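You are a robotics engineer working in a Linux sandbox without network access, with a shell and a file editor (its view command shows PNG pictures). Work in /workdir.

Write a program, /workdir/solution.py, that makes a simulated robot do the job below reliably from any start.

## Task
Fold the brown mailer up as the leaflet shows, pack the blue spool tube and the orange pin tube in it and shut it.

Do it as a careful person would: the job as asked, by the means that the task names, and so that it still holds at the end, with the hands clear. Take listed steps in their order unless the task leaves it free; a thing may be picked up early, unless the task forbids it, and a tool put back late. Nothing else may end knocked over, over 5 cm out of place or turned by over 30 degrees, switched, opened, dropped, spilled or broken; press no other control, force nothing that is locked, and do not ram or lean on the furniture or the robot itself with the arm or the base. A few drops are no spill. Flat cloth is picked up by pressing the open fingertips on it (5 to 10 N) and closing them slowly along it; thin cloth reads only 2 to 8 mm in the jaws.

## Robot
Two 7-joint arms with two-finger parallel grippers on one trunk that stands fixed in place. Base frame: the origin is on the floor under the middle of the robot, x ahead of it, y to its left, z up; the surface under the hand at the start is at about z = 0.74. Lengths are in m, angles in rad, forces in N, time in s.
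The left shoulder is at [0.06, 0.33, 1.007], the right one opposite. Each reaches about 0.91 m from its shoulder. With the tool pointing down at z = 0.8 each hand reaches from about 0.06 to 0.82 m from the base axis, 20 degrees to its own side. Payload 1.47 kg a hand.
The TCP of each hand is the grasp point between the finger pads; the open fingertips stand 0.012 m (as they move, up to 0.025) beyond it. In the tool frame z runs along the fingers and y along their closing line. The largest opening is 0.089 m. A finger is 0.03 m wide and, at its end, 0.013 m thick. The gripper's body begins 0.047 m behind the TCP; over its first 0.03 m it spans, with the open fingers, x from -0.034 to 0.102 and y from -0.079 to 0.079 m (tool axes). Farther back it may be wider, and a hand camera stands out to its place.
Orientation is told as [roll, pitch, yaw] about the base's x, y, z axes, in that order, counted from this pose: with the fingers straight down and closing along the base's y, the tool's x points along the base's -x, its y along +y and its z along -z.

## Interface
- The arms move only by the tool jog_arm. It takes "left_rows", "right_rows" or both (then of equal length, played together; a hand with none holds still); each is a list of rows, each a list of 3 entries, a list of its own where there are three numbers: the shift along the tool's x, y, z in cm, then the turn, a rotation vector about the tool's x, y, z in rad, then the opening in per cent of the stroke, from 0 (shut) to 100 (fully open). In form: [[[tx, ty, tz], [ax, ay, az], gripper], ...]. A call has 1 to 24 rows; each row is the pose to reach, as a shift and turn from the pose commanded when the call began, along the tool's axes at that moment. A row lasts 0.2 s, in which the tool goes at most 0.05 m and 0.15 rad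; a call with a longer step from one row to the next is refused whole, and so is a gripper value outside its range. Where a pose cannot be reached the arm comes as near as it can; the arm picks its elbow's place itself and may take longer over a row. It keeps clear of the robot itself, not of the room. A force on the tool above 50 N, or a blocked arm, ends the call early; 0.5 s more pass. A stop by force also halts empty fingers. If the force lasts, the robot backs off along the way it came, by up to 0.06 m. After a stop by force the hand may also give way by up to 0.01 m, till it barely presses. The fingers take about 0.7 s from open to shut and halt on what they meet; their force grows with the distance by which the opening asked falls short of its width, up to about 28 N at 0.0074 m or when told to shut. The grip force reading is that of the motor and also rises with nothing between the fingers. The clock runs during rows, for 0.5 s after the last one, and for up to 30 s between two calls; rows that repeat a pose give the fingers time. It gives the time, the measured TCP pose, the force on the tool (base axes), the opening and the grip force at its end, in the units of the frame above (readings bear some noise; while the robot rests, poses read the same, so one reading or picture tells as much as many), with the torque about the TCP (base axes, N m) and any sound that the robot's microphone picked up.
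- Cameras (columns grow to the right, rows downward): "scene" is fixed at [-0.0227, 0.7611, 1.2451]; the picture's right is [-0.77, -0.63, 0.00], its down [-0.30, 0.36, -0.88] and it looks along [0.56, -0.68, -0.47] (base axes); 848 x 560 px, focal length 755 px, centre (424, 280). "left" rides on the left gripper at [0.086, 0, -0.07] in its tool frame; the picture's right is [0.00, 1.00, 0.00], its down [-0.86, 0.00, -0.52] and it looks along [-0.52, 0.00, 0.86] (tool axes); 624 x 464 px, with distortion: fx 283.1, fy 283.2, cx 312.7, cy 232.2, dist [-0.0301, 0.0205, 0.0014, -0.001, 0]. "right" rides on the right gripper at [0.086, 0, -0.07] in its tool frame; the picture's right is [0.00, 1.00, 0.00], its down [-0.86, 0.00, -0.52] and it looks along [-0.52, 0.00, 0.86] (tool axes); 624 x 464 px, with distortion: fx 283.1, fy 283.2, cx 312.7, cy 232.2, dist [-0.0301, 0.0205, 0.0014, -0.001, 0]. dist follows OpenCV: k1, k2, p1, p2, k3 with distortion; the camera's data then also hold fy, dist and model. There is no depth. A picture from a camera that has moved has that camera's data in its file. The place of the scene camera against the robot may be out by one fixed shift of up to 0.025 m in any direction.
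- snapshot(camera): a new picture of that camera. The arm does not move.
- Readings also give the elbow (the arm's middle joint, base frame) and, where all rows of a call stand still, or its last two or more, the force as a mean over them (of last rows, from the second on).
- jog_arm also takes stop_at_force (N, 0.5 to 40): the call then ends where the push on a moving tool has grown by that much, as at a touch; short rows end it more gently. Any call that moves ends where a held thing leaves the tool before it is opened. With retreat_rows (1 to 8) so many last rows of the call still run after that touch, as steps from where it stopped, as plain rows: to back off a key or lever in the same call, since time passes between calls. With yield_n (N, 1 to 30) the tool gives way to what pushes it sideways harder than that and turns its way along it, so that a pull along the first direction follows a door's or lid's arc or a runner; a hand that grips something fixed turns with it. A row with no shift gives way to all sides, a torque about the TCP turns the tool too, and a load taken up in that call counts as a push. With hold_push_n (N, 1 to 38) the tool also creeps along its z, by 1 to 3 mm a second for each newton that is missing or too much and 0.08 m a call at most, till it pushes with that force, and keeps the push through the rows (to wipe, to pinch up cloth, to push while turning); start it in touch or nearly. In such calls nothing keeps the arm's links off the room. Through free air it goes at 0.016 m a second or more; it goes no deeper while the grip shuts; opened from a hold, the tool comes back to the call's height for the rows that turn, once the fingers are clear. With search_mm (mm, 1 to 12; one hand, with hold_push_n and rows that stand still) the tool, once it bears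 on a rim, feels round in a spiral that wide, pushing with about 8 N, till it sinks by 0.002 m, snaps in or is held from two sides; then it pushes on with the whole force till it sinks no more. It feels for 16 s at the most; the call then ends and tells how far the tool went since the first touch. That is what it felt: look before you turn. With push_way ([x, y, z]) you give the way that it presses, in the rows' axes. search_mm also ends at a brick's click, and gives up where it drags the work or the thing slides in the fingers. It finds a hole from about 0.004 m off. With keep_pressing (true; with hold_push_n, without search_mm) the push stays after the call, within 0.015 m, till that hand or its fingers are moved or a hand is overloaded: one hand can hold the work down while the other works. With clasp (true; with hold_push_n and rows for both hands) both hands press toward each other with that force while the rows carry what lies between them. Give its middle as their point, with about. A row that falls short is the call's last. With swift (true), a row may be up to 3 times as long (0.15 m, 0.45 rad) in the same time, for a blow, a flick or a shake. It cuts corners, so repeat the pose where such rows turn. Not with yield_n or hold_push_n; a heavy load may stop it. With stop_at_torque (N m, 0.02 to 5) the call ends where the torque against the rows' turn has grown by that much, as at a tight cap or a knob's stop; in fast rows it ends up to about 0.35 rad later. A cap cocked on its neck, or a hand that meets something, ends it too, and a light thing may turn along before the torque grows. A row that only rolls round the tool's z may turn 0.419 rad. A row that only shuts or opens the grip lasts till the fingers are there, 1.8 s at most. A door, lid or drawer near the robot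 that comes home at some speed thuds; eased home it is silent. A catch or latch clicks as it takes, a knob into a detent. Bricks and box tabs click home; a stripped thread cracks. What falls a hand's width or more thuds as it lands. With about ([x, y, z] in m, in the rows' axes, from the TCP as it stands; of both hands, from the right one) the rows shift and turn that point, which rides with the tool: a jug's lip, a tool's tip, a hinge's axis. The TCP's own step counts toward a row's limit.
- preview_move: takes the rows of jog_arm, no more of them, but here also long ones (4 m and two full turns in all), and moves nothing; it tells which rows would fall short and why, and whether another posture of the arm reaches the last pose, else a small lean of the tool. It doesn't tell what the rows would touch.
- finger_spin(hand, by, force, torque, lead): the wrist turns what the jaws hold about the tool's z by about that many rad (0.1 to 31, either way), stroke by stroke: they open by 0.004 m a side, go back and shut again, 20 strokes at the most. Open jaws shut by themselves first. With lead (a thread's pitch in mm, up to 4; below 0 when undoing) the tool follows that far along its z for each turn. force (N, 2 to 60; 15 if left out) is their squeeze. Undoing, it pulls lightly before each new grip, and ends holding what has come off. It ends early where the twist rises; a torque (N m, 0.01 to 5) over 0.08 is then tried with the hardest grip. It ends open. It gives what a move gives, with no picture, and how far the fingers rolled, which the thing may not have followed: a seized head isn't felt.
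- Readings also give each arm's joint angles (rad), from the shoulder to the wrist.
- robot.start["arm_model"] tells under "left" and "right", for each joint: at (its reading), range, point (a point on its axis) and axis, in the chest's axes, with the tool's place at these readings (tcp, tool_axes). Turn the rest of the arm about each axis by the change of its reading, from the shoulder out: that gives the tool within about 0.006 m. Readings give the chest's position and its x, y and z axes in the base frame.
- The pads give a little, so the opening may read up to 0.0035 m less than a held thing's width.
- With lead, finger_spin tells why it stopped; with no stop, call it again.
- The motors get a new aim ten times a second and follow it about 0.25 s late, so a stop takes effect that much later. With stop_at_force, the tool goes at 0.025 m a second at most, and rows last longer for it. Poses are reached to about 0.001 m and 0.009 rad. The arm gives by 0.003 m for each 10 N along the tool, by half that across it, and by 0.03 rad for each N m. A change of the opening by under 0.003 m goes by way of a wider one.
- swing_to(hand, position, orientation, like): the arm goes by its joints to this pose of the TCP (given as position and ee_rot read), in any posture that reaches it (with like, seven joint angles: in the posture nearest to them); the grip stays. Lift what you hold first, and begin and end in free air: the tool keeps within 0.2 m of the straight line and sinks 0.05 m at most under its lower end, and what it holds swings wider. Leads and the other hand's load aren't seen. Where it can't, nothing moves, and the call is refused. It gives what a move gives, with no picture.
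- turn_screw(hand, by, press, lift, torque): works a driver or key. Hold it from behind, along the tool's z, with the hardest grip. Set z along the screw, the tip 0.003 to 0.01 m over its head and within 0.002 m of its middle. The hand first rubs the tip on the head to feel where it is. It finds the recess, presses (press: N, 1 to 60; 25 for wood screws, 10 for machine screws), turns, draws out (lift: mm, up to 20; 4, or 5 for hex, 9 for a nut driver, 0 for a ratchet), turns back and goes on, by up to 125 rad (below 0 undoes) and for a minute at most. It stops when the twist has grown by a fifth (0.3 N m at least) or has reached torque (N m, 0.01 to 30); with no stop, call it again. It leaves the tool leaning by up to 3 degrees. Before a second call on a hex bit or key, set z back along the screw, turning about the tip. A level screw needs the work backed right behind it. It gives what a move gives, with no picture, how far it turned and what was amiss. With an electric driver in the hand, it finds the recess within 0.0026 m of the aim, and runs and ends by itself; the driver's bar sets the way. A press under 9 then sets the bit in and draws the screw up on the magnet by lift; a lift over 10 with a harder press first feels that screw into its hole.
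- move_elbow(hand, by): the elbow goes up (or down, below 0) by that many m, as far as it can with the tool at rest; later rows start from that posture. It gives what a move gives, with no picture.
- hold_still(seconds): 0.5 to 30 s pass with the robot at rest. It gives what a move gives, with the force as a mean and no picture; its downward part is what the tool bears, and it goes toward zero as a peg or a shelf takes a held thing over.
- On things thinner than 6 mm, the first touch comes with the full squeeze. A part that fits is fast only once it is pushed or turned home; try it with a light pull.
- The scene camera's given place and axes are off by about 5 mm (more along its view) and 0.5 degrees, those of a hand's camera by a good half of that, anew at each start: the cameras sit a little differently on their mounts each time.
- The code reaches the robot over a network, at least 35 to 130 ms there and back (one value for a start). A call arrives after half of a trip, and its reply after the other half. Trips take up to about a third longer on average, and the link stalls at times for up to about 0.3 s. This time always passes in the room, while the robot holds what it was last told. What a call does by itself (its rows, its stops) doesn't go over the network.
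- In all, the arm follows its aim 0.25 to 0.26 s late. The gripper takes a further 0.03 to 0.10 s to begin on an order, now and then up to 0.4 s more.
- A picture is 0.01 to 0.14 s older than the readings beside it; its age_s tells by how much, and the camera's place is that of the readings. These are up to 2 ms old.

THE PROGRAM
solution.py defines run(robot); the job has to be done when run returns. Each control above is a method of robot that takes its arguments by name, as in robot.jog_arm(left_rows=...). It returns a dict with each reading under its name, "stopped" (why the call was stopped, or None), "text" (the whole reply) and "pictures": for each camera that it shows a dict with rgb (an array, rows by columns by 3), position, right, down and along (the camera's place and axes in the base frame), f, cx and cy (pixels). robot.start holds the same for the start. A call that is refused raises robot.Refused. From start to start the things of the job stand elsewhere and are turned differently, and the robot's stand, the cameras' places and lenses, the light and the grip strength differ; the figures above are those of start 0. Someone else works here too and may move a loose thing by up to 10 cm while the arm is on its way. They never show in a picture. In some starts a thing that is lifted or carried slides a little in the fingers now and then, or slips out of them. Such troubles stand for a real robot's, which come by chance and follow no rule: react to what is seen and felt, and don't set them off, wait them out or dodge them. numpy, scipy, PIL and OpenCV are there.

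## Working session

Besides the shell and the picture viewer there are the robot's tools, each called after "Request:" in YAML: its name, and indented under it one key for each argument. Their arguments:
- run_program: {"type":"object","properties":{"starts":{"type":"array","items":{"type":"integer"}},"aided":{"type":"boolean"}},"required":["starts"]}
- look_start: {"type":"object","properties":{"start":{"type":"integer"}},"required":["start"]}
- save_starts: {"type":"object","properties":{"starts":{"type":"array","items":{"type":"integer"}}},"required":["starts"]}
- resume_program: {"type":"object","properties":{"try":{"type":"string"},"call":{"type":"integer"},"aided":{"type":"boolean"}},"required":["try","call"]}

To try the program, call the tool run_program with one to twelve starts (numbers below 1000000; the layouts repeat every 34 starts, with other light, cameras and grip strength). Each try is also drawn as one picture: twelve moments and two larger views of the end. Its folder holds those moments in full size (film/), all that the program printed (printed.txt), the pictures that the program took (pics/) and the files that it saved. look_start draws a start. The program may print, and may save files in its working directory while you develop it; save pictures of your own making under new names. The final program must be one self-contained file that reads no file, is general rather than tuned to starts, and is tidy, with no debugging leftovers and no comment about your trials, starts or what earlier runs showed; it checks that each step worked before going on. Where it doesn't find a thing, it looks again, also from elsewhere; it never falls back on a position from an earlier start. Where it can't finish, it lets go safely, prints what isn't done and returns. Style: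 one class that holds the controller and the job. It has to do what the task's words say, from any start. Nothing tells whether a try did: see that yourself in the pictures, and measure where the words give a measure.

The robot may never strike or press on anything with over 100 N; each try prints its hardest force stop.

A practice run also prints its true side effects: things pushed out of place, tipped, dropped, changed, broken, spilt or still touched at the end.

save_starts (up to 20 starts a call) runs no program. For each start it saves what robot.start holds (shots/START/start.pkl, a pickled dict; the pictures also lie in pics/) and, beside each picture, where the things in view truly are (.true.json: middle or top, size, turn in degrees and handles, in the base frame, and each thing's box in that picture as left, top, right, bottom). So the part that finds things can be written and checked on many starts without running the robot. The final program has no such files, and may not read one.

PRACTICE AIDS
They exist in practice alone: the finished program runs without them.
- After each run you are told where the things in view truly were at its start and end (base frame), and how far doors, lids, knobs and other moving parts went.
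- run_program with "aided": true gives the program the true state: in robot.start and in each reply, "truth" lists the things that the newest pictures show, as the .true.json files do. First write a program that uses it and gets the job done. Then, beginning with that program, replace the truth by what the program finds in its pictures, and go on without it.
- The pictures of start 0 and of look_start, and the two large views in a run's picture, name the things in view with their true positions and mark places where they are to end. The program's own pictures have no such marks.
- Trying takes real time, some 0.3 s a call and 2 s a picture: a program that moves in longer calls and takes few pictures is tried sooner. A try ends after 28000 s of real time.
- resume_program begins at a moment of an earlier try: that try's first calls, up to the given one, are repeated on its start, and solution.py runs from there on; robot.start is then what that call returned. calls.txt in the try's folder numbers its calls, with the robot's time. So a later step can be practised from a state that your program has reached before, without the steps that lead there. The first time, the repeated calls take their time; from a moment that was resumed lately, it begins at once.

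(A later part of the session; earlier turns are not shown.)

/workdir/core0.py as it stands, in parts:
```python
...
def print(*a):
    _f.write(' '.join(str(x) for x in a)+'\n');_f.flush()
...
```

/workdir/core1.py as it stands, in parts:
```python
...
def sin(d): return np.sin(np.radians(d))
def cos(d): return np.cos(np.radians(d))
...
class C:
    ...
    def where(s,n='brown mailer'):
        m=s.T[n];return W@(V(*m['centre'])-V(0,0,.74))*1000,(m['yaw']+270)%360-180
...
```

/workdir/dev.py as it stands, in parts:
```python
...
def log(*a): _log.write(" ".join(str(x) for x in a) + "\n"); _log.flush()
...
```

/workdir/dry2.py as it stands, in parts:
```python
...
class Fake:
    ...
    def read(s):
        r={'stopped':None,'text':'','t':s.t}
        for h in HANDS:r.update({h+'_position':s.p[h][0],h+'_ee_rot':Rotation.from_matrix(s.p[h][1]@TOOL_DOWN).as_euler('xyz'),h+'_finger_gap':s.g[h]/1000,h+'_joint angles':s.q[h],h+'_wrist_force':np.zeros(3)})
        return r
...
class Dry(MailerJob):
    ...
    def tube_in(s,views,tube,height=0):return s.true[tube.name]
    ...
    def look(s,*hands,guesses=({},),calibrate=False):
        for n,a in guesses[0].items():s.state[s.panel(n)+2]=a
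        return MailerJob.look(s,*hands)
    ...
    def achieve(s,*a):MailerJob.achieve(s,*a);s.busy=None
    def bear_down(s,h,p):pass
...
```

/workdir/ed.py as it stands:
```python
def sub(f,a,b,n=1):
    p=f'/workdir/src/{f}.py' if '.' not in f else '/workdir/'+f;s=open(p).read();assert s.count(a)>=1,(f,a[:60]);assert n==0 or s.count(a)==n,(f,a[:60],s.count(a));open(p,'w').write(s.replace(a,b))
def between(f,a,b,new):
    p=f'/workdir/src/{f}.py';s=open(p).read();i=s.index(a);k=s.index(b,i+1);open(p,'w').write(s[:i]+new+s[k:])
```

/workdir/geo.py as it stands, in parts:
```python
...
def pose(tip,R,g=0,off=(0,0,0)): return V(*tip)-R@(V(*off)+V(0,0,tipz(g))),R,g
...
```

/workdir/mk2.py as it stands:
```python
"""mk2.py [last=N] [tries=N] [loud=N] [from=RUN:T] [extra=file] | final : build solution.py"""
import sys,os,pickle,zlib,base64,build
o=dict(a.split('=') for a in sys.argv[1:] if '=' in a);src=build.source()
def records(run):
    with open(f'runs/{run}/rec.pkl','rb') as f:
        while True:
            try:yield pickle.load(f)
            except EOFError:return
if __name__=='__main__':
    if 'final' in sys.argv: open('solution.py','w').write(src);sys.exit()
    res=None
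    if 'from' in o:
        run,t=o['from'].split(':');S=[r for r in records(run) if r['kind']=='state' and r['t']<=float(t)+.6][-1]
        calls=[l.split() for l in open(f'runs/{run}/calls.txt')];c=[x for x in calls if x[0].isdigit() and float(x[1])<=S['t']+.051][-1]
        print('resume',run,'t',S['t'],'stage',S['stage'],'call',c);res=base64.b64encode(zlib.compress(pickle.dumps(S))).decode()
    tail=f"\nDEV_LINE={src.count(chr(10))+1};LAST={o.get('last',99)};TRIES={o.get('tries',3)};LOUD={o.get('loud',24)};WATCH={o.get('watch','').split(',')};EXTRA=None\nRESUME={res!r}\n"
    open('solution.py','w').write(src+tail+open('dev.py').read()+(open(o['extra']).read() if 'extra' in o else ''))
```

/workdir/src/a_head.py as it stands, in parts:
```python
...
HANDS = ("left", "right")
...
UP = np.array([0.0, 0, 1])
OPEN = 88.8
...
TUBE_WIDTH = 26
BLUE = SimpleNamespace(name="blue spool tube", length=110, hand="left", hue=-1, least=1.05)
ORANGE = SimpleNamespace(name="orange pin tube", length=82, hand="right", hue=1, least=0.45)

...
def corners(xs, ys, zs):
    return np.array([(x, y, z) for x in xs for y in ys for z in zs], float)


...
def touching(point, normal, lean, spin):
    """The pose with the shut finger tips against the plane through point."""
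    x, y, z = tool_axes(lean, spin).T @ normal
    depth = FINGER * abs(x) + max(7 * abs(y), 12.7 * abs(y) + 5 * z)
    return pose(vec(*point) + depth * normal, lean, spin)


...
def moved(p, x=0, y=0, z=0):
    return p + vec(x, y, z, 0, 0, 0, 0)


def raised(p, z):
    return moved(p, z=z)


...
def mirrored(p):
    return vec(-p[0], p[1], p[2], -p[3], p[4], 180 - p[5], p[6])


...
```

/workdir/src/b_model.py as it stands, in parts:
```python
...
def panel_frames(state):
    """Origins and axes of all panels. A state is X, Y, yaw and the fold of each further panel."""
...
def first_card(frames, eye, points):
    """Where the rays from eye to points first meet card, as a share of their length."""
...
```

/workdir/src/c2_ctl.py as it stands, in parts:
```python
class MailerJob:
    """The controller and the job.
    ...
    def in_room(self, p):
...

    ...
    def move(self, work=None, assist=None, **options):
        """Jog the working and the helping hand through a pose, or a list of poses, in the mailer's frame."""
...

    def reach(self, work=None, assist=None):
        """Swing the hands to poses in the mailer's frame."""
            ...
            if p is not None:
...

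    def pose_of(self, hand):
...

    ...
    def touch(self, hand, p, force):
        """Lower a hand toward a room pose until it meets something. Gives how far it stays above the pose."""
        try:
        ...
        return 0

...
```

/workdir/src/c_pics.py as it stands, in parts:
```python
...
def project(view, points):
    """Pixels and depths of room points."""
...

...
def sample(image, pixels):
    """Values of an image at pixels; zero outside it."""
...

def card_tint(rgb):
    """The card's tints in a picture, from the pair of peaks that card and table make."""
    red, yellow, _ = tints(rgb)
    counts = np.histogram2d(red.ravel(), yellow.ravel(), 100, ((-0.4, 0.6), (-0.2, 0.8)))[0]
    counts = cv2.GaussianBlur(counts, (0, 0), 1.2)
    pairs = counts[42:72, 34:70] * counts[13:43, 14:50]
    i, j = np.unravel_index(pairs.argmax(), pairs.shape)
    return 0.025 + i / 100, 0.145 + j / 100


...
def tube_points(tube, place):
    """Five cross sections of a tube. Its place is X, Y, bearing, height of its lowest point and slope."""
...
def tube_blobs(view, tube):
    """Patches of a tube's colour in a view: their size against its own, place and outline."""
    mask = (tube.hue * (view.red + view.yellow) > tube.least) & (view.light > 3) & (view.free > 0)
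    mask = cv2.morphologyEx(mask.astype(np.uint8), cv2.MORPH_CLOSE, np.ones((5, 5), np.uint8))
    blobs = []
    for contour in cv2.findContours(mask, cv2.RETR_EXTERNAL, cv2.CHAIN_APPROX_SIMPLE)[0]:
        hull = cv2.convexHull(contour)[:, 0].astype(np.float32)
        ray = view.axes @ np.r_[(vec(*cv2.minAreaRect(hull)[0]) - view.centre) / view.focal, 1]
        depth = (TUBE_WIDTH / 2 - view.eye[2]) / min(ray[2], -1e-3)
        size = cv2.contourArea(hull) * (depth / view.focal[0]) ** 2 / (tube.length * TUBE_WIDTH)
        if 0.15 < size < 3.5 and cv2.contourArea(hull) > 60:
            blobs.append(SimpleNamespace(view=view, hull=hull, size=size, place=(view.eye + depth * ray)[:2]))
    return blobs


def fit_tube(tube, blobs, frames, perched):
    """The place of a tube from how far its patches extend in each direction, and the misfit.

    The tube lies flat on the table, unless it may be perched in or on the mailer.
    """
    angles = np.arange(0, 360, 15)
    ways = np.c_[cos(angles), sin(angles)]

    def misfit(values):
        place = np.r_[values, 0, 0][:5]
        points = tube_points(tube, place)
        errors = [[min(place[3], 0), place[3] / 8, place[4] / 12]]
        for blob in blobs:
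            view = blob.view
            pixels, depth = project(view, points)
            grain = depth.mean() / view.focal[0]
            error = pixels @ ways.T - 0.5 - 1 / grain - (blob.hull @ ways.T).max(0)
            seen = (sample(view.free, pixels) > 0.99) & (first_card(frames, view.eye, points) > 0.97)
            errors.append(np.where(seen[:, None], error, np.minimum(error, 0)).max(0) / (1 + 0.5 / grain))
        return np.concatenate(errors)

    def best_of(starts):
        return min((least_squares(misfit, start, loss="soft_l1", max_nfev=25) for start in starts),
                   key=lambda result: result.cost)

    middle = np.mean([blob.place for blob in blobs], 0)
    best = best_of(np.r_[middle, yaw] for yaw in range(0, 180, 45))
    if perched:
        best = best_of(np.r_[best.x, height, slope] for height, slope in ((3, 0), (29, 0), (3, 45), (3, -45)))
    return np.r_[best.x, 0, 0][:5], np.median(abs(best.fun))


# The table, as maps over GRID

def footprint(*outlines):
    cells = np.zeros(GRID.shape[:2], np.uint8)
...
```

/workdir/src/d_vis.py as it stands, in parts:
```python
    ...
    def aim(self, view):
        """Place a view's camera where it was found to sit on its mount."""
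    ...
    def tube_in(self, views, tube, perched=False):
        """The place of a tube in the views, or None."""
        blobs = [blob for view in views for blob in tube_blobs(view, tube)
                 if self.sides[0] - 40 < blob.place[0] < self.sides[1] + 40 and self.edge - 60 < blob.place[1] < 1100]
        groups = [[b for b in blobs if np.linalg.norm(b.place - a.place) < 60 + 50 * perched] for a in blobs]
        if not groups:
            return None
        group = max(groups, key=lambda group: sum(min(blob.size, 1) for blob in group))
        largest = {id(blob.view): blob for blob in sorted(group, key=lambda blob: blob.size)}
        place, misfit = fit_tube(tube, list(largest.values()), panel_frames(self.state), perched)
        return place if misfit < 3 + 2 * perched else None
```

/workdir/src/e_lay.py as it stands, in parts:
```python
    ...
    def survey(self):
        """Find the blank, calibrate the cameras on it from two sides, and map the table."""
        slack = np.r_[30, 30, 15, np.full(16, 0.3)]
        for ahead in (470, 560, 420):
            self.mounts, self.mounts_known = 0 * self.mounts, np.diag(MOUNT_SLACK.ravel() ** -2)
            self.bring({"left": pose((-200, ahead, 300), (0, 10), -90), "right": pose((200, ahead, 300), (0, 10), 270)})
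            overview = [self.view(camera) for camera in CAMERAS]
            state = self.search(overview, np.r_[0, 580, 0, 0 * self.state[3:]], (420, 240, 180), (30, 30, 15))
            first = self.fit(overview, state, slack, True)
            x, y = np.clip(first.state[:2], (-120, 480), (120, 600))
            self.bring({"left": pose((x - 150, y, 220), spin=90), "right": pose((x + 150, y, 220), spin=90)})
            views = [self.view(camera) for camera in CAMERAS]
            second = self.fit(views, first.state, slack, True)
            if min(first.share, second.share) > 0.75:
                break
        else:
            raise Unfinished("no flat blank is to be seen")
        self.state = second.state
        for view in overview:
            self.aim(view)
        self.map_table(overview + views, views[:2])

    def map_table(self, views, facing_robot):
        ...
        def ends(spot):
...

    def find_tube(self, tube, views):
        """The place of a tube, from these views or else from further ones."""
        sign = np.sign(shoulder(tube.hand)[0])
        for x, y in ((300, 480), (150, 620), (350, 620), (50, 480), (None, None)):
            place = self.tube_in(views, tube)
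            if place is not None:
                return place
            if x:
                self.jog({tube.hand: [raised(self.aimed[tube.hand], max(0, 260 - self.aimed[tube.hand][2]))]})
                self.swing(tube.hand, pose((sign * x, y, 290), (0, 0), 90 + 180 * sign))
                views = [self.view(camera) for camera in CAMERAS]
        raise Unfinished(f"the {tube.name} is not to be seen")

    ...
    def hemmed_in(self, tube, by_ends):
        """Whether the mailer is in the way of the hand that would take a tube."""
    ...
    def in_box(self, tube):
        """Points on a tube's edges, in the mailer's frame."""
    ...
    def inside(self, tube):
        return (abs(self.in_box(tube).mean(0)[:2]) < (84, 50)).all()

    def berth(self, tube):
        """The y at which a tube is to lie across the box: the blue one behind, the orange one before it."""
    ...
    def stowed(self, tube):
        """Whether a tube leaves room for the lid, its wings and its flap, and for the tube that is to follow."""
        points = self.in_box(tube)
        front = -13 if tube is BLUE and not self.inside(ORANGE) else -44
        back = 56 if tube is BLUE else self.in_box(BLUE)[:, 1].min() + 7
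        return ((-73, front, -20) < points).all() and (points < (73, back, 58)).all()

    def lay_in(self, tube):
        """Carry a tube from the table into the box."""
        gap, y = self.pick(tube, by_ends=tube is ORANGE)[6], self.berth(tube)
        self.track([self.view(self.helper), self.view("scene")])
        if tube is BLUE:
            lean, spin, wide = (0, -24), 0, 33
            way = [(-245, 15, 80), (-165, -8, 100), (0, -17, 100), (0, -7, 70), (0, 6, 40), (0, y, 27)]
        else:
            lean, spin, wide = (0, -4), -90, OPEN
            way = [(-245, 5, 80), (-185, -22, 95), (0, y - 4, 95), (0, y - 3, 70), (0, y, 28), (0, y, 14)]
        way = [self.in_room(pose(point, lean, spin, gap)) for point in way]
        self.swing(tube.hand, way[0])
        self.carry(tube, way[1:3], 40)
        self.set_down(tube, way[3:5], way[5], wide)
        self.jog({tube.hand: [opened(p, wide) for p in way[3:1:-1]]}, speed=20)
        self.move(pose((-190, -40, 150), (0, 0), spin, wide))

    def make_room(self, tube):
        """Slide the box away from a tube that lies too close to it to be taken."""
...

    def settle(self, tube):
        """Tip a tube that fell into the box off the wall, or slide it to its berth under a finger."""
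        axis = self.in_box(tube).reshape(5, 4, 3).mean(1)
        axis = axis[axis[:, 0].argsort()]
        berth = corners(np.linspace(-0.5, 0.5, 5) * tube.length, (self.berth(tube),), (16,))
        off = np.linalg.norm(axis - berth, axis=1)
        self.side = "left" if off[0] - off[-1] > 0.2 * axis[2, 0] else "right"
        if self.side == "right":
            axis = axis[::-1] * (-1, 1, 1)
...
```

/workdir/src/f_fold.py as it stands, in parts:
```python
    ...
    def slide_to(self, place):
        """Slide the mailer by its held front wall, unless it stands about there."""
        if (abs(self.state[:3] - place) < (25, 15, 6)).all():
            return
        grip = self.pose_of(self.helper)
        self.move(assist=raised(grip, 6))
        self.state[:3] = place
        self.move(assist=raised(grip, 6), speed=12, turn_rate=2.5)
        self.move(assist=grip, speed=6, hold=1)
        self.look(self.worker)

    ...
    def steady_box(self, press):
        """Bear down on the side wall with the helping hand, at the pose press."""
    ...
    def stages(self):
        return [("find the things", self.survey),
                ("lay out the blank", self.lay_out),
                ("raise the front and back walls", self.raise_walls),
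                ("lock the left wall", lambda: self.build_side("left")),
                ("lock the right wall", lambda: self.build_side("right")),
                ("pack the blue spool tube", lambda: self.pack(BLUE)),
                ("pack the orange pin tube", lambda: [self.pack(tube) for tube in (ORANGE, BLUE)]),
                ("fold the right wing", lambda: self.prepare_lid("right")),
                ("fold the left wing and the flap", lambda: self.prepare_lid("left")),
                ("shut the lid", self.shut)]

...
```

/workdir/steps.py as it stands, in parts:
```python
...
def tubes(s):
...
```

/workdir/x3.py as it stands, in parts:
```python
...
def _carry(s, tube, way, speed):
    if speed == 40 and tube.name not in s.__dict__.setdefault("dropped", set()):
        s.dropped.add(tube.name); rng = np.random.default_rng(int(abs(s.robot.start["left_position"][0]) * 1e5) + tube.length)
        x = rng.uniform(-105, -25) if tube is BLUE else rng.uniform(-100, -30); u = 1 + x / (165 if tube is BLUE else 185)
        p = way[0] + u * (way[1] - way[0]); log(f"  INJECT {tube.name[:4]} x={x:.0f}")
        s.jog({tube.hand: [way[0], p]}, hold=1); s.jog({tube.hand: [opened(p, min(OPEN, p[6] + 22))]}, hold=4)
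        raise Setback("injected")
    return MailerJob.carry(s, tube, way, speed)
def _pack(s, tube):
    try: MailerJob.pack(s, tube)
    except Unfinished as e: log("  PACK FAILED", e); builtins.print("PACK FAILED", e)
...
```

```bash
cd /workdir; cp -r src src_054; cat > /tmp/e1.py <<'E'
from ed import *
sub('a_head','hand="left", hue=-1, least=1.05)','hand="left", hue=-1, least=0.92)')
sub('a_head','hand="right", hue=1, least=0.45)','hand="right", hue=1, least=0.5)')
sub('c_pics','''def card_tint(rgb):''','''def warmth(rgb):
    """The log ratio of red to blue, damped where it is too dark to tell."""
    light = np.log(cv2.GaussianBlur(rgb.astype(np.float32), (0, 0), 0.9) + 8)
    return light[..., 0] - light[..., 2]


def card_tint(rgb):''')
sub('c_pics','''    mask = (tube.hue * (view.red + view.yellow) > tube.least) & (view.light > 3) & (view.free > 0)
''','''    mask = (tube.hue * view.warmth > tube.least) & (view.free > 0)
''')
sub('d_vis','''        self.aim(view)
        view.card =''','''        self.aim(view)
        view.warmth = warmth(rgb) - sum(tint)
        view.card =''')
between('c_pics','def fit_tube','# The table, as maps','''def fit_tube(tube, blobs, frames, perched):
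    """The place of a tube from how far its patches extend in each direction, and the misfit.

    The tube lies flat on the table, unless it may be perched in or on the mailer and looks so.
    """
    angles = np.arange(0, 360, 15)
    ways = np.c_[cos(angles), sin(angles)]
    views = {id(blob.view): blob.view for blob in blobs}.values()
    extents = [np.max([(blob.hull @ ways.T).max(0) for blob in blobs if blob.view is view], 0) for view in views]

    def misfit(values):
        place = np.r_[values, 0, 0][:5]
        points = tube_points(tube, place)
        errors = [[min(place[3], 0), place[3] / 8, place[4] / 12]]
        for view, extent in zip(views, extents):
            pixels, depth = project(view, points)
            grain = depth.mean() / view.focal[0]
            error = pixels @ ways.T - 0.5 - 1 / grain - extent
            seen = (sample(view.free, pixels) > 0.99) & (first_card(frames, view.eye, points) > 0.97)
            errors.append(np.where(seen[:, None], error, np.minimum(error, 0)).max(0) / (1 + 0.5 / grain))
        return np.concatenate(errors)

    def best_of(starts):
        return min((least_squares(misfit, start, loss="soft_l1", max_nfev=25) for start in starts),
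                   key=lambda result: result.cost)

    middle = np.mean([blob.place for blob in blobs], 0)
    best = best_of(np.r_[middle, yaw] for yaw in range(0, 180, 45))
    if perched:
        raised_fit = best_of(np.r_[best.x, start] for start in ((29, 0), (62, 0), (3, 45), (3, -45), (3, 85)))
        best = raised_fit if raised_fit.cost < 0.6 * best.cost - 5 else best
    return np.r_[best.x, 0, 0][:5], np.median(abs(best.fun))


''')
sub('d_vis','''        largest = {id(blob.view): blob for blob in sorted(group, key=lambda blob: blob.size)}
        place, misfit = fit_tube(tube, list(largest.values()), panel_frames(self.state), perched)
''','''        place, misfit = fit_tube(tube, group, panel_frames(self.state), perched)
''')
sub('e_lay','''    def find_tube(self, tube, views):''','''    def find_tube(self, tube, views, perched=False):''')
sub('e_lay','''            place = self.tube_in(views, tube)
            if place is not None:
                return place
            if x:''','''            place = self.tube_in(views, tube, perched)
            if place is not None:
                return place
            if x:''')
sub('e_lay','< (84, 50)).all()','< (95, 58)).all()')
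between('e_lay','''        front = -13 if tube is BLUE''','''    def lay_in''','''        front = -13 if tube is BLUE and not self.inside(ORANGE) else -43
        return ((-73, front, -20) < points).all() and (points < (73, 58, 58)).all()

''')
s=open('src/e_lay.py').read();i=s.index('    def settle(self')
open('src/e_lay.py','w').write(s[:i]+'''    def work_in_box(self, x, *points):
        """Steady the box and bring the hand of the side on which x lies. Gives points as that hand has them."""
        self.side = "left" if x < 0 else "right"
        self.steady_box(pose((92, -36, 63), (28, -8), 0))
        self.reach(pose((-190, -30, 150), (-8, 0), -75))
        return [p * (1 if x < 0 else -1, 1, 1) for p in points]

    def leave_box(self):
        self.move(raised(self.pose_of(self.worker), 80), speed=20)
        self.move(pose((-190, -30, 150), (-8, 0), -75), [raised(self.pose_of(self.helper), 40), pose((200, -40, 150))])

    def topple(self, tube):
        """Sweep a finger over the walls, to tip in a tube that stands upright or leans on one of them."""
        points = self.in_box(tube)
        high, foot = points[points[:, 2] > 60], points[points[:, 2].argsort()[:4]].mean(0)
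        outmost = high[abs(high[:, 0]).argmax(), 0]
        high, = self.work_in_box(outmost if abs(outmost) > 80 else foot[0], high)
        first = high[high[:, 0] < high[:, 0].min() + 30].mean(0)
        y = np.clip(first[1], -36, 25)
        start = pose((high[:, 0].min() - 28, y, 66), (-10, -np.clip(0.55 * (y + 26), 0, 30)), -75)
        self.move([raised(start, 75), start], hold=1)
        self.move(moved(start, np.clip(first[0] + 20, -52, 20) - start[0]), speed=8, hold=1)
        self.leave_box()

    def settle(self, tube):
        """Slide a tube that lies amiss in the box toward its berth, under a finger near one of its ends."""
        def finger(x, y, z):
            lean = np.interp(x, (-68, -48), (16, -6)), -np.clip(0.55 * (y + 26), 0, 30)
            return touching((x, y, z), UP, lean, -75)

        axis = self.in_box(tube).reshape(5, 4, 3).mean(1)
        spots = axis[1::2][axis[1::2, 0].argsort()]
        goals = corners((-tube.length / 4, tube.length / 4), (self.berth(tube),), (16,))
        index = np.linalg.norm((goals - spots)[:, :2], axis=1).argmax()
        if abs(spots[1, 1] - spots[0, 1]) > spots[1, 0] - spots[0, 0]:
            index = abs(goals - spots)[:, 1].argmin()
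            goals[index, 0] = axis[2, 0] - 50 * np.sign(axis[2, 0])
        spot, goal = self.work_in_box(spots[index, 0] + goals[index, 0], spots[index], goals[index])
        x, y = np.clip(spot[:2], (-66, -29), (15, 28))
        self.move([finger(-55, y, 130), finger(x, y, 105), finger(x, y, 78)], hold=1)
        self.touch(self.worker, self.in_room(finger(x, y, 22)), 5)
        self.bear_down(self.helper, 18)
        self.bear_down(self.worker, 8)
        end = np.clip((x, y) + 1.15 * (goal - spot)[:2], (-66, -31), (15, 28))
        self.move(self.pose_of(self.worker) + finger(*end, min(0, 20 - spot[2])) - finger(x, y, 0), speed=4, hold=2)
        self.leave_box()

    def pack(self, *tubes):
        """Get tubes into the box from wherever they lie."""
        def step():
            tube = max((tube for tube in tubes if not self.stowed(tube)),
                       key=lambda tube: (self.inside(tube), tube is ORANGE))
            self.side = tube.hand
            if self.inside(tube):
                (self.topple if self.in_box(tube)[:, 2].max() > 74 else self.settle)(tube)
            elif self.hemmed_in(tube, by_ends=tube is ORANGE):
                self.make_room(tube)
            else:
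                self.lay_in(tube)

        def check():
            views = self.look(*HANDS)
            above = pose((-88, -25, 154), (-25, 0), 0, OPEN)
            self.move(above, mirrored(above), hold=1)
            views += [self.view(hand) for hand in HANDS]
            self.move(self.outlook, mirrored(self.outlook))
            for tube in tubes:
                self.tubes[tube.name] = self.find_tube(tube, views, perched=True)

        self.achieve(f"the {tubes[-1].name} does not lie in the box", lambda: all(map(self.stowed, tubes)), step, check, 12)
''')
sub('f_fold','lambda: [self.pack(tube) for tube in (ORANGE, BLUE)])','lambda: self.pack(BLUE, ORANGE))')
sub('f_fold','''        grip = self.pose_of(self.helper)
        self.move(assist=raised(grip, 6))
        self.state[:3] = place
        self.move(assist=raised(grip, 6), speed=12, turn_rate=2.5)
''','''        aside, grip = self.pose_of(self.worker), self.pose_of(self.helper)
        self.move(assist=raised(grip, 6))
        self.state[:3] = place
        self.move(aside, raised(grip, 6), speed=12, turn_rate=2.5)
''')
E
python3 /tmp/e1.py 2>&1 || PYTHONPATH=. python3 /tmp/e1.py; cat dry2.py; cat build.py
```

```text
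"""dry2.py full|lay starts... : the real program against a kinematic stand-in"""
import sys,build,tr,geo,pickle
exec(build.source())
np.set_printoptions(precision=0,suppress=True,linewidth=200)
c1={};exec(open('core1.py').read().replace("_f=open('log.txt','w')","").replace("_q=open('q.txt','w')",""),c1)
EDGE={i:390 for i in(2,7,11,13,24,30)};EDGE.update({i:440 for i in(3,6,9,10,20,21,23,26,29,31,33)});EDGE.update({0:295,15:295,16:295,18:270,26:416,3:420})
WALL=[480,635,645,645,485,490,545,640,635,685,535,690,635,590,630,535,535,540,635,685,690,540,585,590,700,590,640,625,650,500,645,630,635,595]
SHORT=dict(zip(MODEL.names[1:],'fw bw lid tuck lfe lbe lw lo lt li rfe rbe rw ro rt ri'.split()))
def segd(a,b,c,d):
    u=np.linspace(0,1,8)[:,None];return np.linalg.norm((a+(b-a)*u)[:,None]-(c+(d-c)*u)[None],axis=2).min()
class Fake:
    class Refused(Exception):pass
    def __init__(s,i):
        s.start=tr.start(i);s.i=i;s.q={h:np.array(s.start[h+'_joint angles']) for h in HANDS};s.t=0;s.notes={}
        s.p={h:(np.array(s.start[h+'_position']),TOOL_DOWN.copy()) for h in HANDS};s.g={h:OPEN for h in HANDS}
    def read(s):
        r={'stopped':None,'text':'','t':s.t}
        for h in HANDS:r.update({h+'_position':s.p[h][0],h+'_ee_rot':Rotation.from_matrix(s.p[h][1]@TOOL_DOWN).as_euler('xyz'),h+'_finger_gap':s.g[h]/1000,h+'_joint angles':s.q[h],h+'_wrist_force':np.zeros(3)})
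        return r
    def note(s,k,v,mx=False):
        f=sys._getframe();n=[]
        while f:
            if f.f_code.co_filename=='<string>' and f.f_code.co_name not in('jog','move','swing','reach','achieve','crease','<lambda>','run','bring'):n.append(f'{f.f_code.co_name}:{f.f_lineno}')
            f=f.f_back
        d=s.notes.setdefault((n+['survey'])[0]+(' R' if s.job.side=='right' else ''),{});d[k]=(max if mx else min)(d.get(k,v),v)
    def check(s,hands,box):
        J={h:forward(h,s.q[h]) for h in HANDS};ps={h:(to_room(J[h][0]),TO_ROOM@J[h][1],s.g[h]/.888) for h in HANDS};job=s.job
        for h in hands:
            m=np.minimum(s.q[h]-JOINT_LOW,JOINT_HIGH-s.q[h]);j=m.argmin()
            if m[j]<.15:s.note(f'{h[0]}q{j+1}',round(m[j],2))
            P=geo.hpts(ps[h]);x=max(-1000*J[h][2][3:,1].min()+65,P[:,0].max())
            if WALL[s.i]-x<25:s.note(h[0]+'wall',round(WALL[s.i]-x))
            if job.clear is not None:
                Q=P-np.c_[0*P[:,0],np.minimum(P[:,2],265)*.73-15,0*P[:,0]];Q=Q[Q[:,2]<280];c=((Q[:,:2]-GRID[0,0,:2])/CELL).astype(int).clip(0,(339,169))
                if s.leaf[c[:,1],c[:,0]].any():s.note(h[0]+'LEAF',1)
            for t in (BLUE,ORANGE):
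                if t.name in job.tubes and not(h==t.hand and job.busy is t):
                    pl=job.tubes[t.name];Q=(P-np.r_[pl[:2],13])@turn_z(pl[2]);d=(abs(Q)-(t.length/2,13,13)).max(1).min()
                    if d<15 and pl[3]==0:s.note(h[0]+t.name[:4],round(d))
            if box and P[:,2].min()<8:s.note(h[0]+'LOW',round(P[:,2].min()))
            if job.state[3:].any() or box:
                M=turn_z(-job.state[2]);p=(M@(ps[h][0]-np.r_[job.state[:2],0]),M@ps[h][1],ps[h][2]);A={SHORT[n]:a for n,a in zip(MODEL.names[1:],job.state[3:])}
                if box and job.state[3:].any():
                    for d,n,part in geo.clear(p,A,lim=10)[:1]:s.note(f'{h[0]}-{n}-{part}',d)
        if np.linalg.norm(ps['left'][0]-ps['right'][0])<300:
            d=geo.hh(ps['left'],ps['right'])
            if d[0]<12:s.note('hh',round(d[0]))
        A,B=J['left'][2],J['right'][2];d=min(segd(A[i],A[k],B[j],B[l]) for i,k in((3,4),(5,6)) for j,l in((3,4),(5,6)))
        if d<.125:s.note('arms',round(d,2))
    def jog_arm(s,left_rows=None,right_rows=None,**kw):
        R={h:r for h,r in(('left',left_rows),('right',right_rows)) if r};p0=dict(s.p);n=len(left_rows or right_rows);assert n<=24;last=dict(p0)
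        for i in range(n):
            for h,r in R.items():
                new=(p0[h][0]+p0[h][1]@r[i][0]/100,p0[h][1]@Rotation.from_rotvec(r[i][1]).as_matrix())
                assert np.linalg.norm(new[0]-s.p[h][0])<.05 and Rotation.from_matrix(new[1]@s.p[h][1].T).magnitude()<.15
                s.p[h]=new;s.g[h]=r[i][2]*.888
            if i==n-1 or any(np.linalg.norm(s.p[h][0]-last[h][0])>.025 or abs(s.p[h][1]-last[h][1]).max()>.15 for h in R):
                for h in R:
                    s.q[h],e=c1['ik'](h,*s.p[h],s.q[h],k=0,n=10)
                    if e>.002:s.note(h[0]+'REACH',round(e*1000),True)
                last=dict(s.p);s.check(R,s.job.watch)
        s.t+=n*.2+.6;return s.read()
    def swing_to(s,hand,position,orientation,like):
        q0=s.q[hand];s.p[hand]=(np.array(position),Rotation.from_euler('xyz',orientation).as_matrix()@TOOL_DOWN)
        e=np.linalg.norm(forward(hand,like)[0]-position)
        if e>.002:s.note(hand[0]+'REACH',round(e*1000),True)
        if abs(q0[2])>.8 and s.t>9:s.note(hand[0]+'drift',round(q0[2],2));s.note('q',str(np.round(q0*100))+str(s.job.state[3:]))
        for u in np.linspace(0,1,9)[1:]:s.q[hand]=q0+(np.array(like)-q0)*u;s.check([hand],True)
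        s.t+=1.5+abs(like-q0).max();return s.read()
    def hold_still(s,seconds):s.t+=seconds;return s.read()
class Dry(MailerJob):
    busy=None;n=0;watch=False
    def view(s,camera,picture=None): return MailerJob.view(s,camera,picture) if picture else None
    def survey(s):
        i=s.robot.i;T=tr.things(i);st,s.mounts=pickle.load(open('flatfit.pkl','rb'))[i];s.state=st*np.r_[1,1,1,np.zeros(16)]
        vs=[s.view(c,s.robot.start['pictures'][c]) for c in CAMERAS];s.true={t.name:np.r_[tr.pose(T[t.name]),0,0] for t in(BLUE,ORANGE)}
        xs,ys=GRID[0,:,0],GRID[:,0,1];rect=((GRID[...,0]<WALL[i])&(GRID[...,0]>WALL[i]-1200)&(GRID[...,1]>EDGE.get(i,340))).astype('u1')
        seen=np.any([sample(v.free,project(v,GRID)[0])>.9 for v in vs],0);tab=cells_showing(vs,*TABLE_TINT)
        non=rect&seen&(1-tab)&(1-(cells_showing(vs,0,0)&grown(mailer_footprint(s.state),5,5)))&(GRID[...,1]>640)
        non=cv2.morphologyEx(non.astype('u1'),cv2.MORPH_OPEN,np.ones((9,21),'u1'));s.robot.leaf=leaf=np.maximum.accumulate(non&(abs(GRID[...,0]-WALL[i]+620)<260),0)
        global cells_showing_
        old=cells_showing;globals()['cells_showing']=lambda v,r,y:(rect&(1-leaf))*np.uint8(r<0)
        s.map_table(0,0);globals()['cells_showing']=old
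        s.bring({"left":pose((-200,470,300),(0,10),-90),"right":pose((200,470,300),(0,10),270)})
        x,y=np.clip(s.state[:2],(-120,480),(120,600))
        s.bring({"left":pose((x-150,y,220),spin=90),"right":pose((x+150,y,220),spin=90)})
        s.log=[f'{i} home{s.home[:2]}'];s.sweep=s.needed_room();s.first=s.state.copy();s.t0=dict(s.true)
    def tube_in(s,views,tube,height=0):return s.true[tube.name]
    def track(s,views,guesses=({},),calibrate=False):pass
    def look(s,*hands,guesses=({},),calibrate=False):
        for n,a in guesses[0].items():s.state[s.panel(n)+2]=a
        return MailerJob.look(s,*hands)
    def gap(s,h):
        g=MailerJob.gap(s,h);return max(g,3) if not s.busy else g+8*(abs(g-18)<1 or abs(g-74)<1)
    def pick(s,tube,by_ends):s.busy=tube;s.log.append(tube.name[0]);return MailerJob.pick(s,tube,by_ends)
    def set_down(s,tube,way,down,gap):
        MailerJob.set_down(s,tube,way,down,gap);s.true[tube.name]=s.tubes[tube.name]=np.r_[down[:2],down[5]+90*(down[6]>50),3*s.state[3:].any(),0];s.log.append('' if s.state[3:].any() else str(down[:2]))
    def achieve(s,*a):MailerJob.achieve(s,*a);s.busy=None
    def bear_down(s,h,p):pass
    def rake(s):s.log.append('rake');MailerJob.rake(s);s.log.append(str(s.state[:3]))
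    def drag(s):s.n+=1;MailerJob.drag(s)
def show(r):
    print('   ',*(k+' '+' '.join(f'{a}={b}' for a,b in v.items() if 'tip' not in a or b<0 and '-fw-' not in a)+';' for k,v in r.notes.items() if any('tip' not in a or b<0 and '-fw-' not in a for a,b in v.items()) and 'steady' not in k))
ims=[]
for i in map(int,sys.argv[2:]):
    r=Fake(i);j=r.job=Dry(r);st=j.stages()
    try:
        for k,(n,f) in enumerate(st):
            if sys.argv[1]!='full' and k==2:j.state[3:]=90;j.state[5:7]=0;j.state[[9,15]]=0;j.stand=vec(-20,max(490,j.edge+100),0);j.state[:3]=j.stand;j.move(*(opened(j.pose_of(h),0) for h in HANDS));j.look(*HANDS)
            if k==2:parked=dict(j.tubes)
            j.watch=sys.argv[1]=='box' and k>4
            if sys.argv[1]=='full' or k in(0,1,5,6):f()
        if sys.argv[1]=='box':
            show(r)
            for t,pl in ((BLUE,(-24,0,0,3,0)),(BLUE,(20,-35,5,3,0)),(BLUE,(-50,-10,0,3,45)),(ORANGE,(55,-25,0,3,-50)),(ORANGE,(0,-37,0,3,0)),(ORANGE,(38,-30,10,3,0)),(BLUE,(-22,35,0,3,0))):
                j.tubes[t.name]=vec(*pl)+np.r_[j.state[:2],0,0,0];j.busy=t;r.notes={};j.settle(t);j.look(*HANDS);print(pl,j.side);show(r)
            r.notes={};j.tubes[BLUE.name]=vec(-20,j.state[1]+11,0,3,0)
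            for x in (-140,140):
                j.tubes[ORANGE.name]=vec(x-20,j.state[1],0,0,0);j.busy=None;print(j.hemmed_in(ORANGE,True));j.make_room(ORANGE);j.look(*HANDS);print(j.state[:3],j.hemmed_in(ORANGE,True))
    except Unfinished as e:print('UNFINISHED',e);parked=dict(j.tubes)
    print(*j.log,'drags',j.n,'t',round(r.t),'LEAF-SWEPT' if (j.sweep&r.leaf).any() else '')
    show(r)
    im=np.stack([j.clear*90+j.sweep*60]*3,-1);im[mailer_footprint(j.first)>0]=(80,130,180);im[r.leaf>0]=255
    for t,c in((BLUE,(255,80,0)),(ORANGE,(0,120,255))):im[footprint(tube_points(t,j.t0[t.name]))>0]=np.array(c)//2;im[footprint(tube_points(t,parked[t.name]))>0]=c
    im=im[::-1][30:160,20:320].copy();cv2.putText(im,str(i),(5,15),0,.5,(0,0,255));ims.append(im)
while len(ims)%5:ims.append(0*im)
cv2.imwrite(f'view/d{sys.argv[2]}.png',np.vstack([np.hstack(ims[k:k+5]) for k in range(0,len(ims),5)]))
def source(): return ''.join(open(f'/workdir/src/{n}.py').read() for n in('a_head','b_model','c_pics','c2_ctl','d_vis','e_lay','f_fold'))
```

```bash
cd /workdir; cat > /tmp/e2.py <<'E'
from ed import *
sub('e_lay','''        index = np.linalg.norm((goals - spots)[:, :2], axis=1).argmax()
''','''        index = (np.linalg.norm((goals - spots)[:, :2], axis=1) - 2 * spots[:, 2]).argmax()
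''')
sub('e_lay','finger(*end, min(0, 20 - spot[2]))','finger(*end, 0)')
sub('dry2.py','''((BLUE,(-24,0,0,3,0)),(BLUE,(20,-35,5,3,0)),(BLUE,(-50,-10,0,3,45)),(ORANGE,(55,-25,0,3,-50)),(ORANGE,(0,-37,0,3,0)),(ORANGE,(38,-30,10,3,0)),(BLUE,(-22,35,0,3,0)))''',
'''((BLUE,(-24,0,0,3,0)),(BLUE,(20,-35,5,3,0)),(BLUE,(-60,-10,0,3,45)),(ORANGE,(65,-25,0,3,-50)),(ORANGE,(0,-37,0,3,0)),(ORANGE,(38,-30,10,3,0)),(BLUE,(-22,35,0,3,0)),(ORANGE,(-67,0,90,3,0)),(ORANGE,(-3,-30,20,3,90)),(ORANGE,(-60,35,0,3,90)),(BLUE,(-10,-25,90,3,45)),(BLUE,(-60,-30,-45,62,0)),(ORANGE,(-3,0,90,3,0)),(BLUE,(-10,10,90,3,-50)))''')
sub('dry2.py','j.settle(t);','(j.topple if j.in_box(t)[:,2].max()>74 else j.settle)(t);')
sub('dry2.py','print(pl,j.side);','print(pl,j.side,round(j.in_box(t)[:,2].max()));')
sub('x3.py','def _pack(s, tube):\n    try: MailerJob.pack(s, tube)','def _pack(s, *tubes):\n    try: MailerJob.pack(s, *tubes)')
sub('x3.py','rng.uniform(-105, -25) if tube is BLUE else rng.uniform(-100, -30)','rng.uniform(-92, -30) if tube is BLUE else rng.uniform(-88, -35)')
E
PYTHONPATH=. python3 /tmp/e2.py; time python3 dry2.py box 25 2>&1 | cut -c1-260
```

```text
    carry:1102 l-lid-knuckle=3.8; touch:677 l-lid-knuckle=-1.2; set_down:1112 l-fw-finger=-5.0; lay_in:1145 l-fw-finger=8.2; set_down:1112 R r-li-finger=7.1;
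(-24, 0, 0, 3, 0) left 29
    touch:677 l-li-finger=1.9;
(20, -35, 5, 3, 0) left 29
    touch:677 l-fw-finger=1.0; settle:1202 l-fw-finger=9.9 l-li-body=4.9;
(-60, -10, 0, 3, 45) left 99
   
(65, -25, 0, 3, -50) right 83
   
(0, -37, 0, 3, 0) left 29
    touch:677 l-fw-finger=1.1; settle:1202 l-fw-finger=7.4;
(38, -30, 10, 3, 0) left 29
    touch:677 l-fw-finger=1.4; settle:1202 l-fw-finger=3.9;
(-22, 35, 0, 3, 0) left 29
    touch:677 l-li-finger=2.9;
(-67, 0, 90, 3, 0) left 29
    touch:677 l-li-finger=-0.8; settle:1202 l-fw-finger=5.2;
(-3, -30, 20, 3, 90) left 85
   
(-60, 35, 0, 3, 90) left 85
   
(-10, -25, 90, 3, 45) left 99
   
(-60, -30, -45, 62, 0) left 88
   
(-3, 0, 90, 3, 0) right 29
    touch:677 R r-fw-finger=5.8; settle:1202 R r-fw-finger=2.3 r-ri-finger=0.2;
(-10, 10, 90, 3, -50) left 104
   
True
[ 90. 490.   0.] False
True
[-130.  490.    0.] False
25 home[-40. 412.] b [-425.  515.] o [345. 490.] b  o  drags 2 t 568 LEAF-SWEPT
    step:1333 R loran=12; slide_to:1357 R l-ro-finger=-7.8;
real	3m45.248s
user	3m33.837s
sys	0m0.417s
```

```bash
cd /workdir; ls -d runs/050* | tr '\n' ' '; python3 mk2.py extra=x3.py; python3 -m pyflakes solution.py 2>/dev/null | head
```

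```text
runs/050_start12 runs/050_start13 runs/050_start16 runs/050_start17 runs/050_start18 runs/050_start19 runs/050_start20 runs/050_start21 runs/050_start23 runs/050_start24 runs/050_start26 runs/050_start29 
```

Request:
run_program:
  starts: [104,105,106,107,108,110,111,112,113,114,117,118]
  aided: true

```text
start 104: the program ran to its end; ended at 844 s after 455 calls; force stops 0; side effects: none; picture: runs/055_start104/film.png
truly, at the start (base frame, m): brown mailer middle [0.578, 0.021, 0.741], turned -50.0 degrees; blue spool tube middle [0.564, 0.268, 0.753], turned 165.0 degrees; brown mailer inside top [0.581, 0.024, 0.743], turned -50.0 degrees; orange pin tube middle [0.512, -0.318, 0.753], turned 107.0 degrees; brown mailer left inner wall middle [0.46, 0.161, 0.741], turned to -0.0 degrees (shut 90.0, open 0.0); brown mailer right front ear middle [0.586, -0.112, 0.741], turned to -0.0 degrees (shut 90.0, open 0.0); brown mailer left wall top middle [0.481, 0.137, 0.741], turned to -0.0 degrees (shut 90.0, open 0.0); brown mailer front wall middle [0.516, -0.031, 0.741], turned to 0.0 degrees (shut 90.0, open 0.0); brown mailer left outer wall middle [0.502, 0.111, 0.741], turned to -0.0 degrees (shut 90.0, open 0.0); brown mailer left front ear middle [0.448, 0.052, 0.741], turned to -0.0 degrees (shut 90.0, open 0.0); brown mailer left back ear middle [0.569, 0.155, 0.741], turned to 0.0 degrees (shut 90.0, open 0.0); brown mailer right outer wall middle [0.654, -0.069, 0.741], turned to -0.0 degrees (shut 90.0, open 0.0); brown mailer right wall top middle [0.675, -0.094, 0.741], turned to -0.0 degrees (shut 90.0, open 0.0); brown mailer left lid wing middle [0.637, 0.2, 0.741], turned to 0.0 degrees (shut 90.0, open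 0.0); brown mailer right inner wall middle [0.696, -0.119, 0.741], turned to -0.0 degrees (shut 90.0, open 0.0); brown mailer back wall middle [0.64, 0.074, 0.741], turned to -0.0 degrees (shut 90.0, open 0.0)
truly, at the end (base frame, m): brown mailer middle [0.496, 0.037, 0.741], turned -85.0 degrees; brown mailer left wall top middle [0.489, 0.122, 0.8], turned to 92.8 degrees (shut 90.0, open 0.0); brown mailer right wall top middle [0.504, -0.048, 0.8], turned to 89.2 degrees (shut 90.0, open 0.0); brown mailer right lid wing middle [0.504, -0.039, 0.777], turned to 90.4 degrees (shut 90.0, open 0.0); brown mailer left outer wall middle [0.488, 0.125, 0.771], turned to 89.5 degrees (shut 90.0, open 0.0); brown mailer right outer wall middle [0.504, -0.051, 0.771], turned to 89.5 degrees (shut 90.0, open 0.0); brown mailer right inner wall middle [0.503, -0.044, 0.772], turned to 90.1 degrees (shut 90.0, open 0.0); brown mailer left inner wall middle [0.489, 0.118, 0.771], turned to 86.5 degrees (shut 90.0, open 0.0); brown mailer lid middle [0.496, 0.037, 0.798], turned to 91.4 degrees (shut 90.0, open 0.0); brown mailer back wall middle [0.547, 0.042, 0.771], turned to 91.3 degrees (shut 90.0, open 0.0); brown mailer front wall middle [0.444, 0.033, 0.771], turned to 89.1 degrees (shut 90.0, open 0.0)
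truly, parts that move: brown mailer left inner wall turns from 90 (shut) to 0 (open) degrees: -0 at the start, -0 to 111 on the way, 86.5 at the end; brown mailer right front ear turns from 90 (shut) to 0 (open) degrees: -0 at the start, -6.2 to 156.4 on the way, 89.4 at the end; brown mailer left wall top turns from 90 (shut) to 0 (open) degrees: -0 at the start, -0 to 98.2 on the way, 92.8 at the end; brown mailer front wall turns from 90 (shut) to 0 (open) degrees: 0 at the start, -0.1 to 137.8 on the way, 89.1 at the end; brown mailer left outer wall turns from 90 (shut) to 0 (open) degrees: -0 at the start, -0 to 90.4 on the way, 89.5 at the end; brown mailer left front ear turns from 90 (shut) to 0 (open) degrees: -0 at the start, -6.2 to 159.1 on the way, 89.4 at the end; brown mailer left back ear turns from 90 (shut) to 0 (open) degrees: 0 at the start, -34.4 to 150.4 on the way, 89.5 at the end; brown mailer right outer wall turns from 90 (shut) to 0 (open) degrees: -0 at the start, -0 to 90.5 on the way, 89.5 at the end
The mailer is folded, packed and shut.

start 105: the program ran to its end; ended at 883 s after 477 calls; force stops 0; side effects: none; picture: runs/055_start105/film.png
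truly, at the start (base frame, m): brown mailer middle [0.614, -0.039, 0.741], turned -122.0 degrees; blue spool tube middle [0.547, 0.287, 0.753], turned 88.0 degrees; brown mailer inside top [0.617, -0.041, 0.743], turned -122.0 degrees; orange pin tube middle [0.614, -0.266, 0.753], turned -28.0 degrees; brown mailer right inner wall middle [0.518, -0.194, 0.741], turned to -0.0 degrees (shut 90.0, open 0.0); brown mailer right wall top middle [0.534, -0.167, 0.741], turned to -0.0 degrees (shut 90.0, open 0.0); brown mailer right outer wall middle [0.552, -0.139, 0.741], turned to -0.0 degrees (shut 90.0, open 0.0); brown mailer right front ear middle [0.49, -0.088, 0.741], turned to -0.0 degrees (shut 90.0, open 0.0); brown mailer right back ear middle [0.625, -0.172, 0.741], turned to 0.0 degrees (shut 90.0, open 0.0); brown mailer front wall middle [0.545, 0.003, 0.741], turned to 0.0 degrees (shut 90.0, open 0.0); brown mailer left front ear middle [0.603, 0.094, 0.741], turned to -0.0 degrees (shut 90.0, open 0.0); brown mailer right lid wing middle [0.699, -0.207, 0.741], turned to 0.0 degrees (shut 90.0, open 0.0); brown mailer back wall middle [0.683, -0.082, 0.741], turned to -0.0 degrees (shut 90.0, open 0.0); brown mailer left outer wall middle [0.676, 0.061, 0.741], turned to -0.0 degrees (shut 90.0, open 0.0); brown mailer left wall top middle [0.693, 0.089, 0.741], turned to -0.0 degrees (shut 90.0, open 0.0); brown mailer lid middle [0.75, -0.124, 0.741], turned to -0.0 degrees (shut 90.0, open 0.0)
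truly, at the end (base frame, m): brown mailer middle [0.548, 0.021, 0.741], turned -89.0 degrees; brown mailer right wall top middle [0.549, -0.065, 0.8], turned to 92.1 degrees (shut 90.0, open 0.0); brown mailer left wall top middle [0.547, 0.106, 0.8], turned to 91.5 degrees (shut 90.0, open 0.0); brown mailer right lid wing middle [0.55, -0.056, 0.777], turned to 92.4 degrees (shut 90.0, open 0.0); brown mailer right outer wall middle [0.549, -0.068, 0.771], turned to 89.5 degrees (shut 90.0, open 0.0); brown mailer left lid wing middle [0.548, 0.096, 0.777], turned to 93.3 degrees (shut 90.0, open 0.0); brown mailer left outer wall middle [0.547, 0.109, 0.771], turned to 89.5 degrees (shut 90.0, open 0.0); brown mailer right inner wall middle [0.549, -0.061, 0.771], turned to 87.2 degrees (shut 90.0, open 0.0); brown mailer left inner wall middle [0.547, 0.102, 0.772], turned to 87.8 degrees (shut 90.0, open 0.0); brown mailer lid middle [0.549, 0.021, 0.798], turned to 91.4 degrees (shut 90.0, open 0.0); brown mailer back wall middle [0.599, 0.021, 0.771], turned to 91.3 degrees (shut 90.0, open 0.0); brown mailer front wall middle [0.496, 0.02, 0.771], turned to 89.1 degrees (shut 90.0, open 0.0)
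truly, parts that move: brown mailer right inner wall turns from 90 (shut) to 0 (open) degrees: -0 at the start, -0 to 109.2 on the way, 87.2 at the end; brown mailer right wall top turns from 90 (shut) to 0 (open) degrees: -0 at the start, -0.3 to 98.8 on the way, 92.1 at the end; brown mailer right outer wall turns from 90 (shut) to 0 (open) degrees: -0 at the start, -0 to 90.4 on the way, 89.5 at the end; brown mailer right front ear turns from 90 (shut) to 0 (open) degrees: -0 at the start, -3.1 to 158.1 on the way, 89.4 at the end; brown mailer right back ear turns from 90 (shut) to 0 (open) degrees: 0 at the start, -31 to 162.4 on the way, 89.4 at the end; brown mailer front wall turns from 90 (shut) to 0 (open) degrees: 0 at the start, -0.1 to 136.1 on the way, 89.1 at the end; brown mailer left front ear turns from 90 (shut) to 0 (open) degrees: -0 at the start, -3.1 to 157.9 on the way, 89.4 at the end; brown mailer right lid wing turns from 90 (shut) to 0 (open) degrees: 0 at the start, 0 to 158.1 on the way, 92.4 at the end
The mailer is folded, packed and shut.

start 106: the program ran to its end; ended at 848 s after 453 calls; force stops 0; side effects: none; picture: runs/055_start106/film.png
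truly, at the start (base frame, m): brown mailer middle [0.564, 0.262, 0.741], turned 161.0 degrees; blue spool tube middle [0.487, 0.524, 0.753], turned -145.0 degrees; brown mailer inside top [0.563, 0.258, 0.743], turned 161.0 degrees; orange pin tube middle [0.438, -0.202, 0.753], turned -101.0 degrees; brown mailer right front ear middle [0.488, 0.372, 0.741], turned to -0.0 degrees (shut 90.0, open 0.0); brown mailer right inner wall middle [0.391, 0.321, 0.741], turned to -0.0 degrees (shut 90.0, open 0.0); brown mailer tuck flap middle [0.487, 0.039, 0.741], turned to -0.0 degrees (shut 90.0, open 0.0); brown mailer right wall top middle [0.421, 0.311, 0.741], turned to -0.0 degrees (shut 90.0, open 0.0); brown mailer right outer wall middle [0.452, 0.3, 0.741], turned to -0.0 degrees (shut 90.0, open 0.0); brown mailer lid middle [0.512, 0.11, 0.741], turned to -0.0 degrees (shut 90.0, open 0.0); brown mailer left lid wing middle [0.605, 0.078, 0.741], turned to 0.0 degrees (shut 90.0, open 0.0); brown mailer front wall middle [0.59, 0.339, 0.741], turned to 0.0 degrees (shut 90.0, open 0.0); brown mailer right lid wing middle [0.419, 0.142, 0.741], turned to 0.0 degrees (shut 90.0, open 0.0); brown mailer back wall middle [0.538, 0.185, 0.741], turned to -0.0 degrees (shut 90.0, open 0.0); brown mailer left back ear middle [0.64, 0.152, 0.741], turned to 0.0 degrees (shut 90.0, open 0.0); brown mailer right back ear middle [0.436, 0.222, 0.741], turned to 0.0 degrees (shut 90.0, open 0.0)
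truly, at the end (base frame, m): brown mailer middle [0.489, 0.023, 0.741], turned -88.0 degrees; brown mailer right wall top middle [0.491, -0.062, 0.8], turned to 93.1 degrees (shut 90.0, open 0.0); brown mailer left wall top middle [0.486, 0.108, 0.8], turned to 92.1 degrees (shut 90.0, open 0.0); brown mailer right lid wing middle [0.492, -0.053, 0.777], turned to 90.8 degrees (shut 90.0, open 0.0); brown mailer right outer wall middle [0.492, -0.065, 0.771], turned to 89.6 degrees (shut 90.0, open 0.0); brown mailer left outer wall middle [0.486, 0.112, 0.771], turned to 89.5 degrees (shut 90.0, open 0.0); brown mailer right inner wall middle [0.491, -0.058, 0.771], turned to 86.2 degrees (shut 90.0, open 0.0); brown mailer left inner wall middle [0.486, 0.105, 0.771], turned to 87.2 degrees (shut 90.0, open 0.0); brown mailer lid middle [0.489, 0.023, 0.798], turned to 91.4 degrees (shut 90.0, open 0.0); brown mailer back wall middle [0.539, 0.025, 0.771], turned to 91.3 degrees (shut 90.0, open 0.0); brown mailer front wall middle [0.437, 0.021, 0.771], turned to 89.0 degrees (shut 90.0, open 0.0)
truly, parts that move: brown mailer right front ear turns from 90 (shut) to 0 (open) degrees: -0 at the start, -9.1 to 161.1 on the way, 89.6 at the end; brown mailer right inner wall turns from 90 (shut) to 0 (open) degrees: -0 at the start, -0 to 108.8 on the way, 86.2 at the end; brown mailer tuck flap turns from 90 (shut) to 0 (open) degrees: -0 at the start, -0 to 117.7 on the way, 88.2 at the end; brown mailer right wall top turns from 90 (shut) to 0 (open) degrees: -0 at the start, -0.3 to 98.7 on the way, 93.1 at the end; brown mailer right outer wall turns from 90 (shut) to 0 (open) degrees: -0 at the start, -0 to 90.5 on the way, 89.6 at the end; brown mailer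 lid turns from 90 (shut) to 0 (open) degrees: -0 at the start, -3.7 to 91.4 on the way, 91.4 at the end; brown mailer left lid wing turns from 90 (shut) to 0 (open) degrees: 0 at the start, 0 to 156.4 on the way, 90.8 at the end; brown mailer front wall turns from 90 (shut) to 0 (open) degrees: 0 at the start, 0 to 139.2 on the way, 89 at the end
The mailer is folded, packed and shut.

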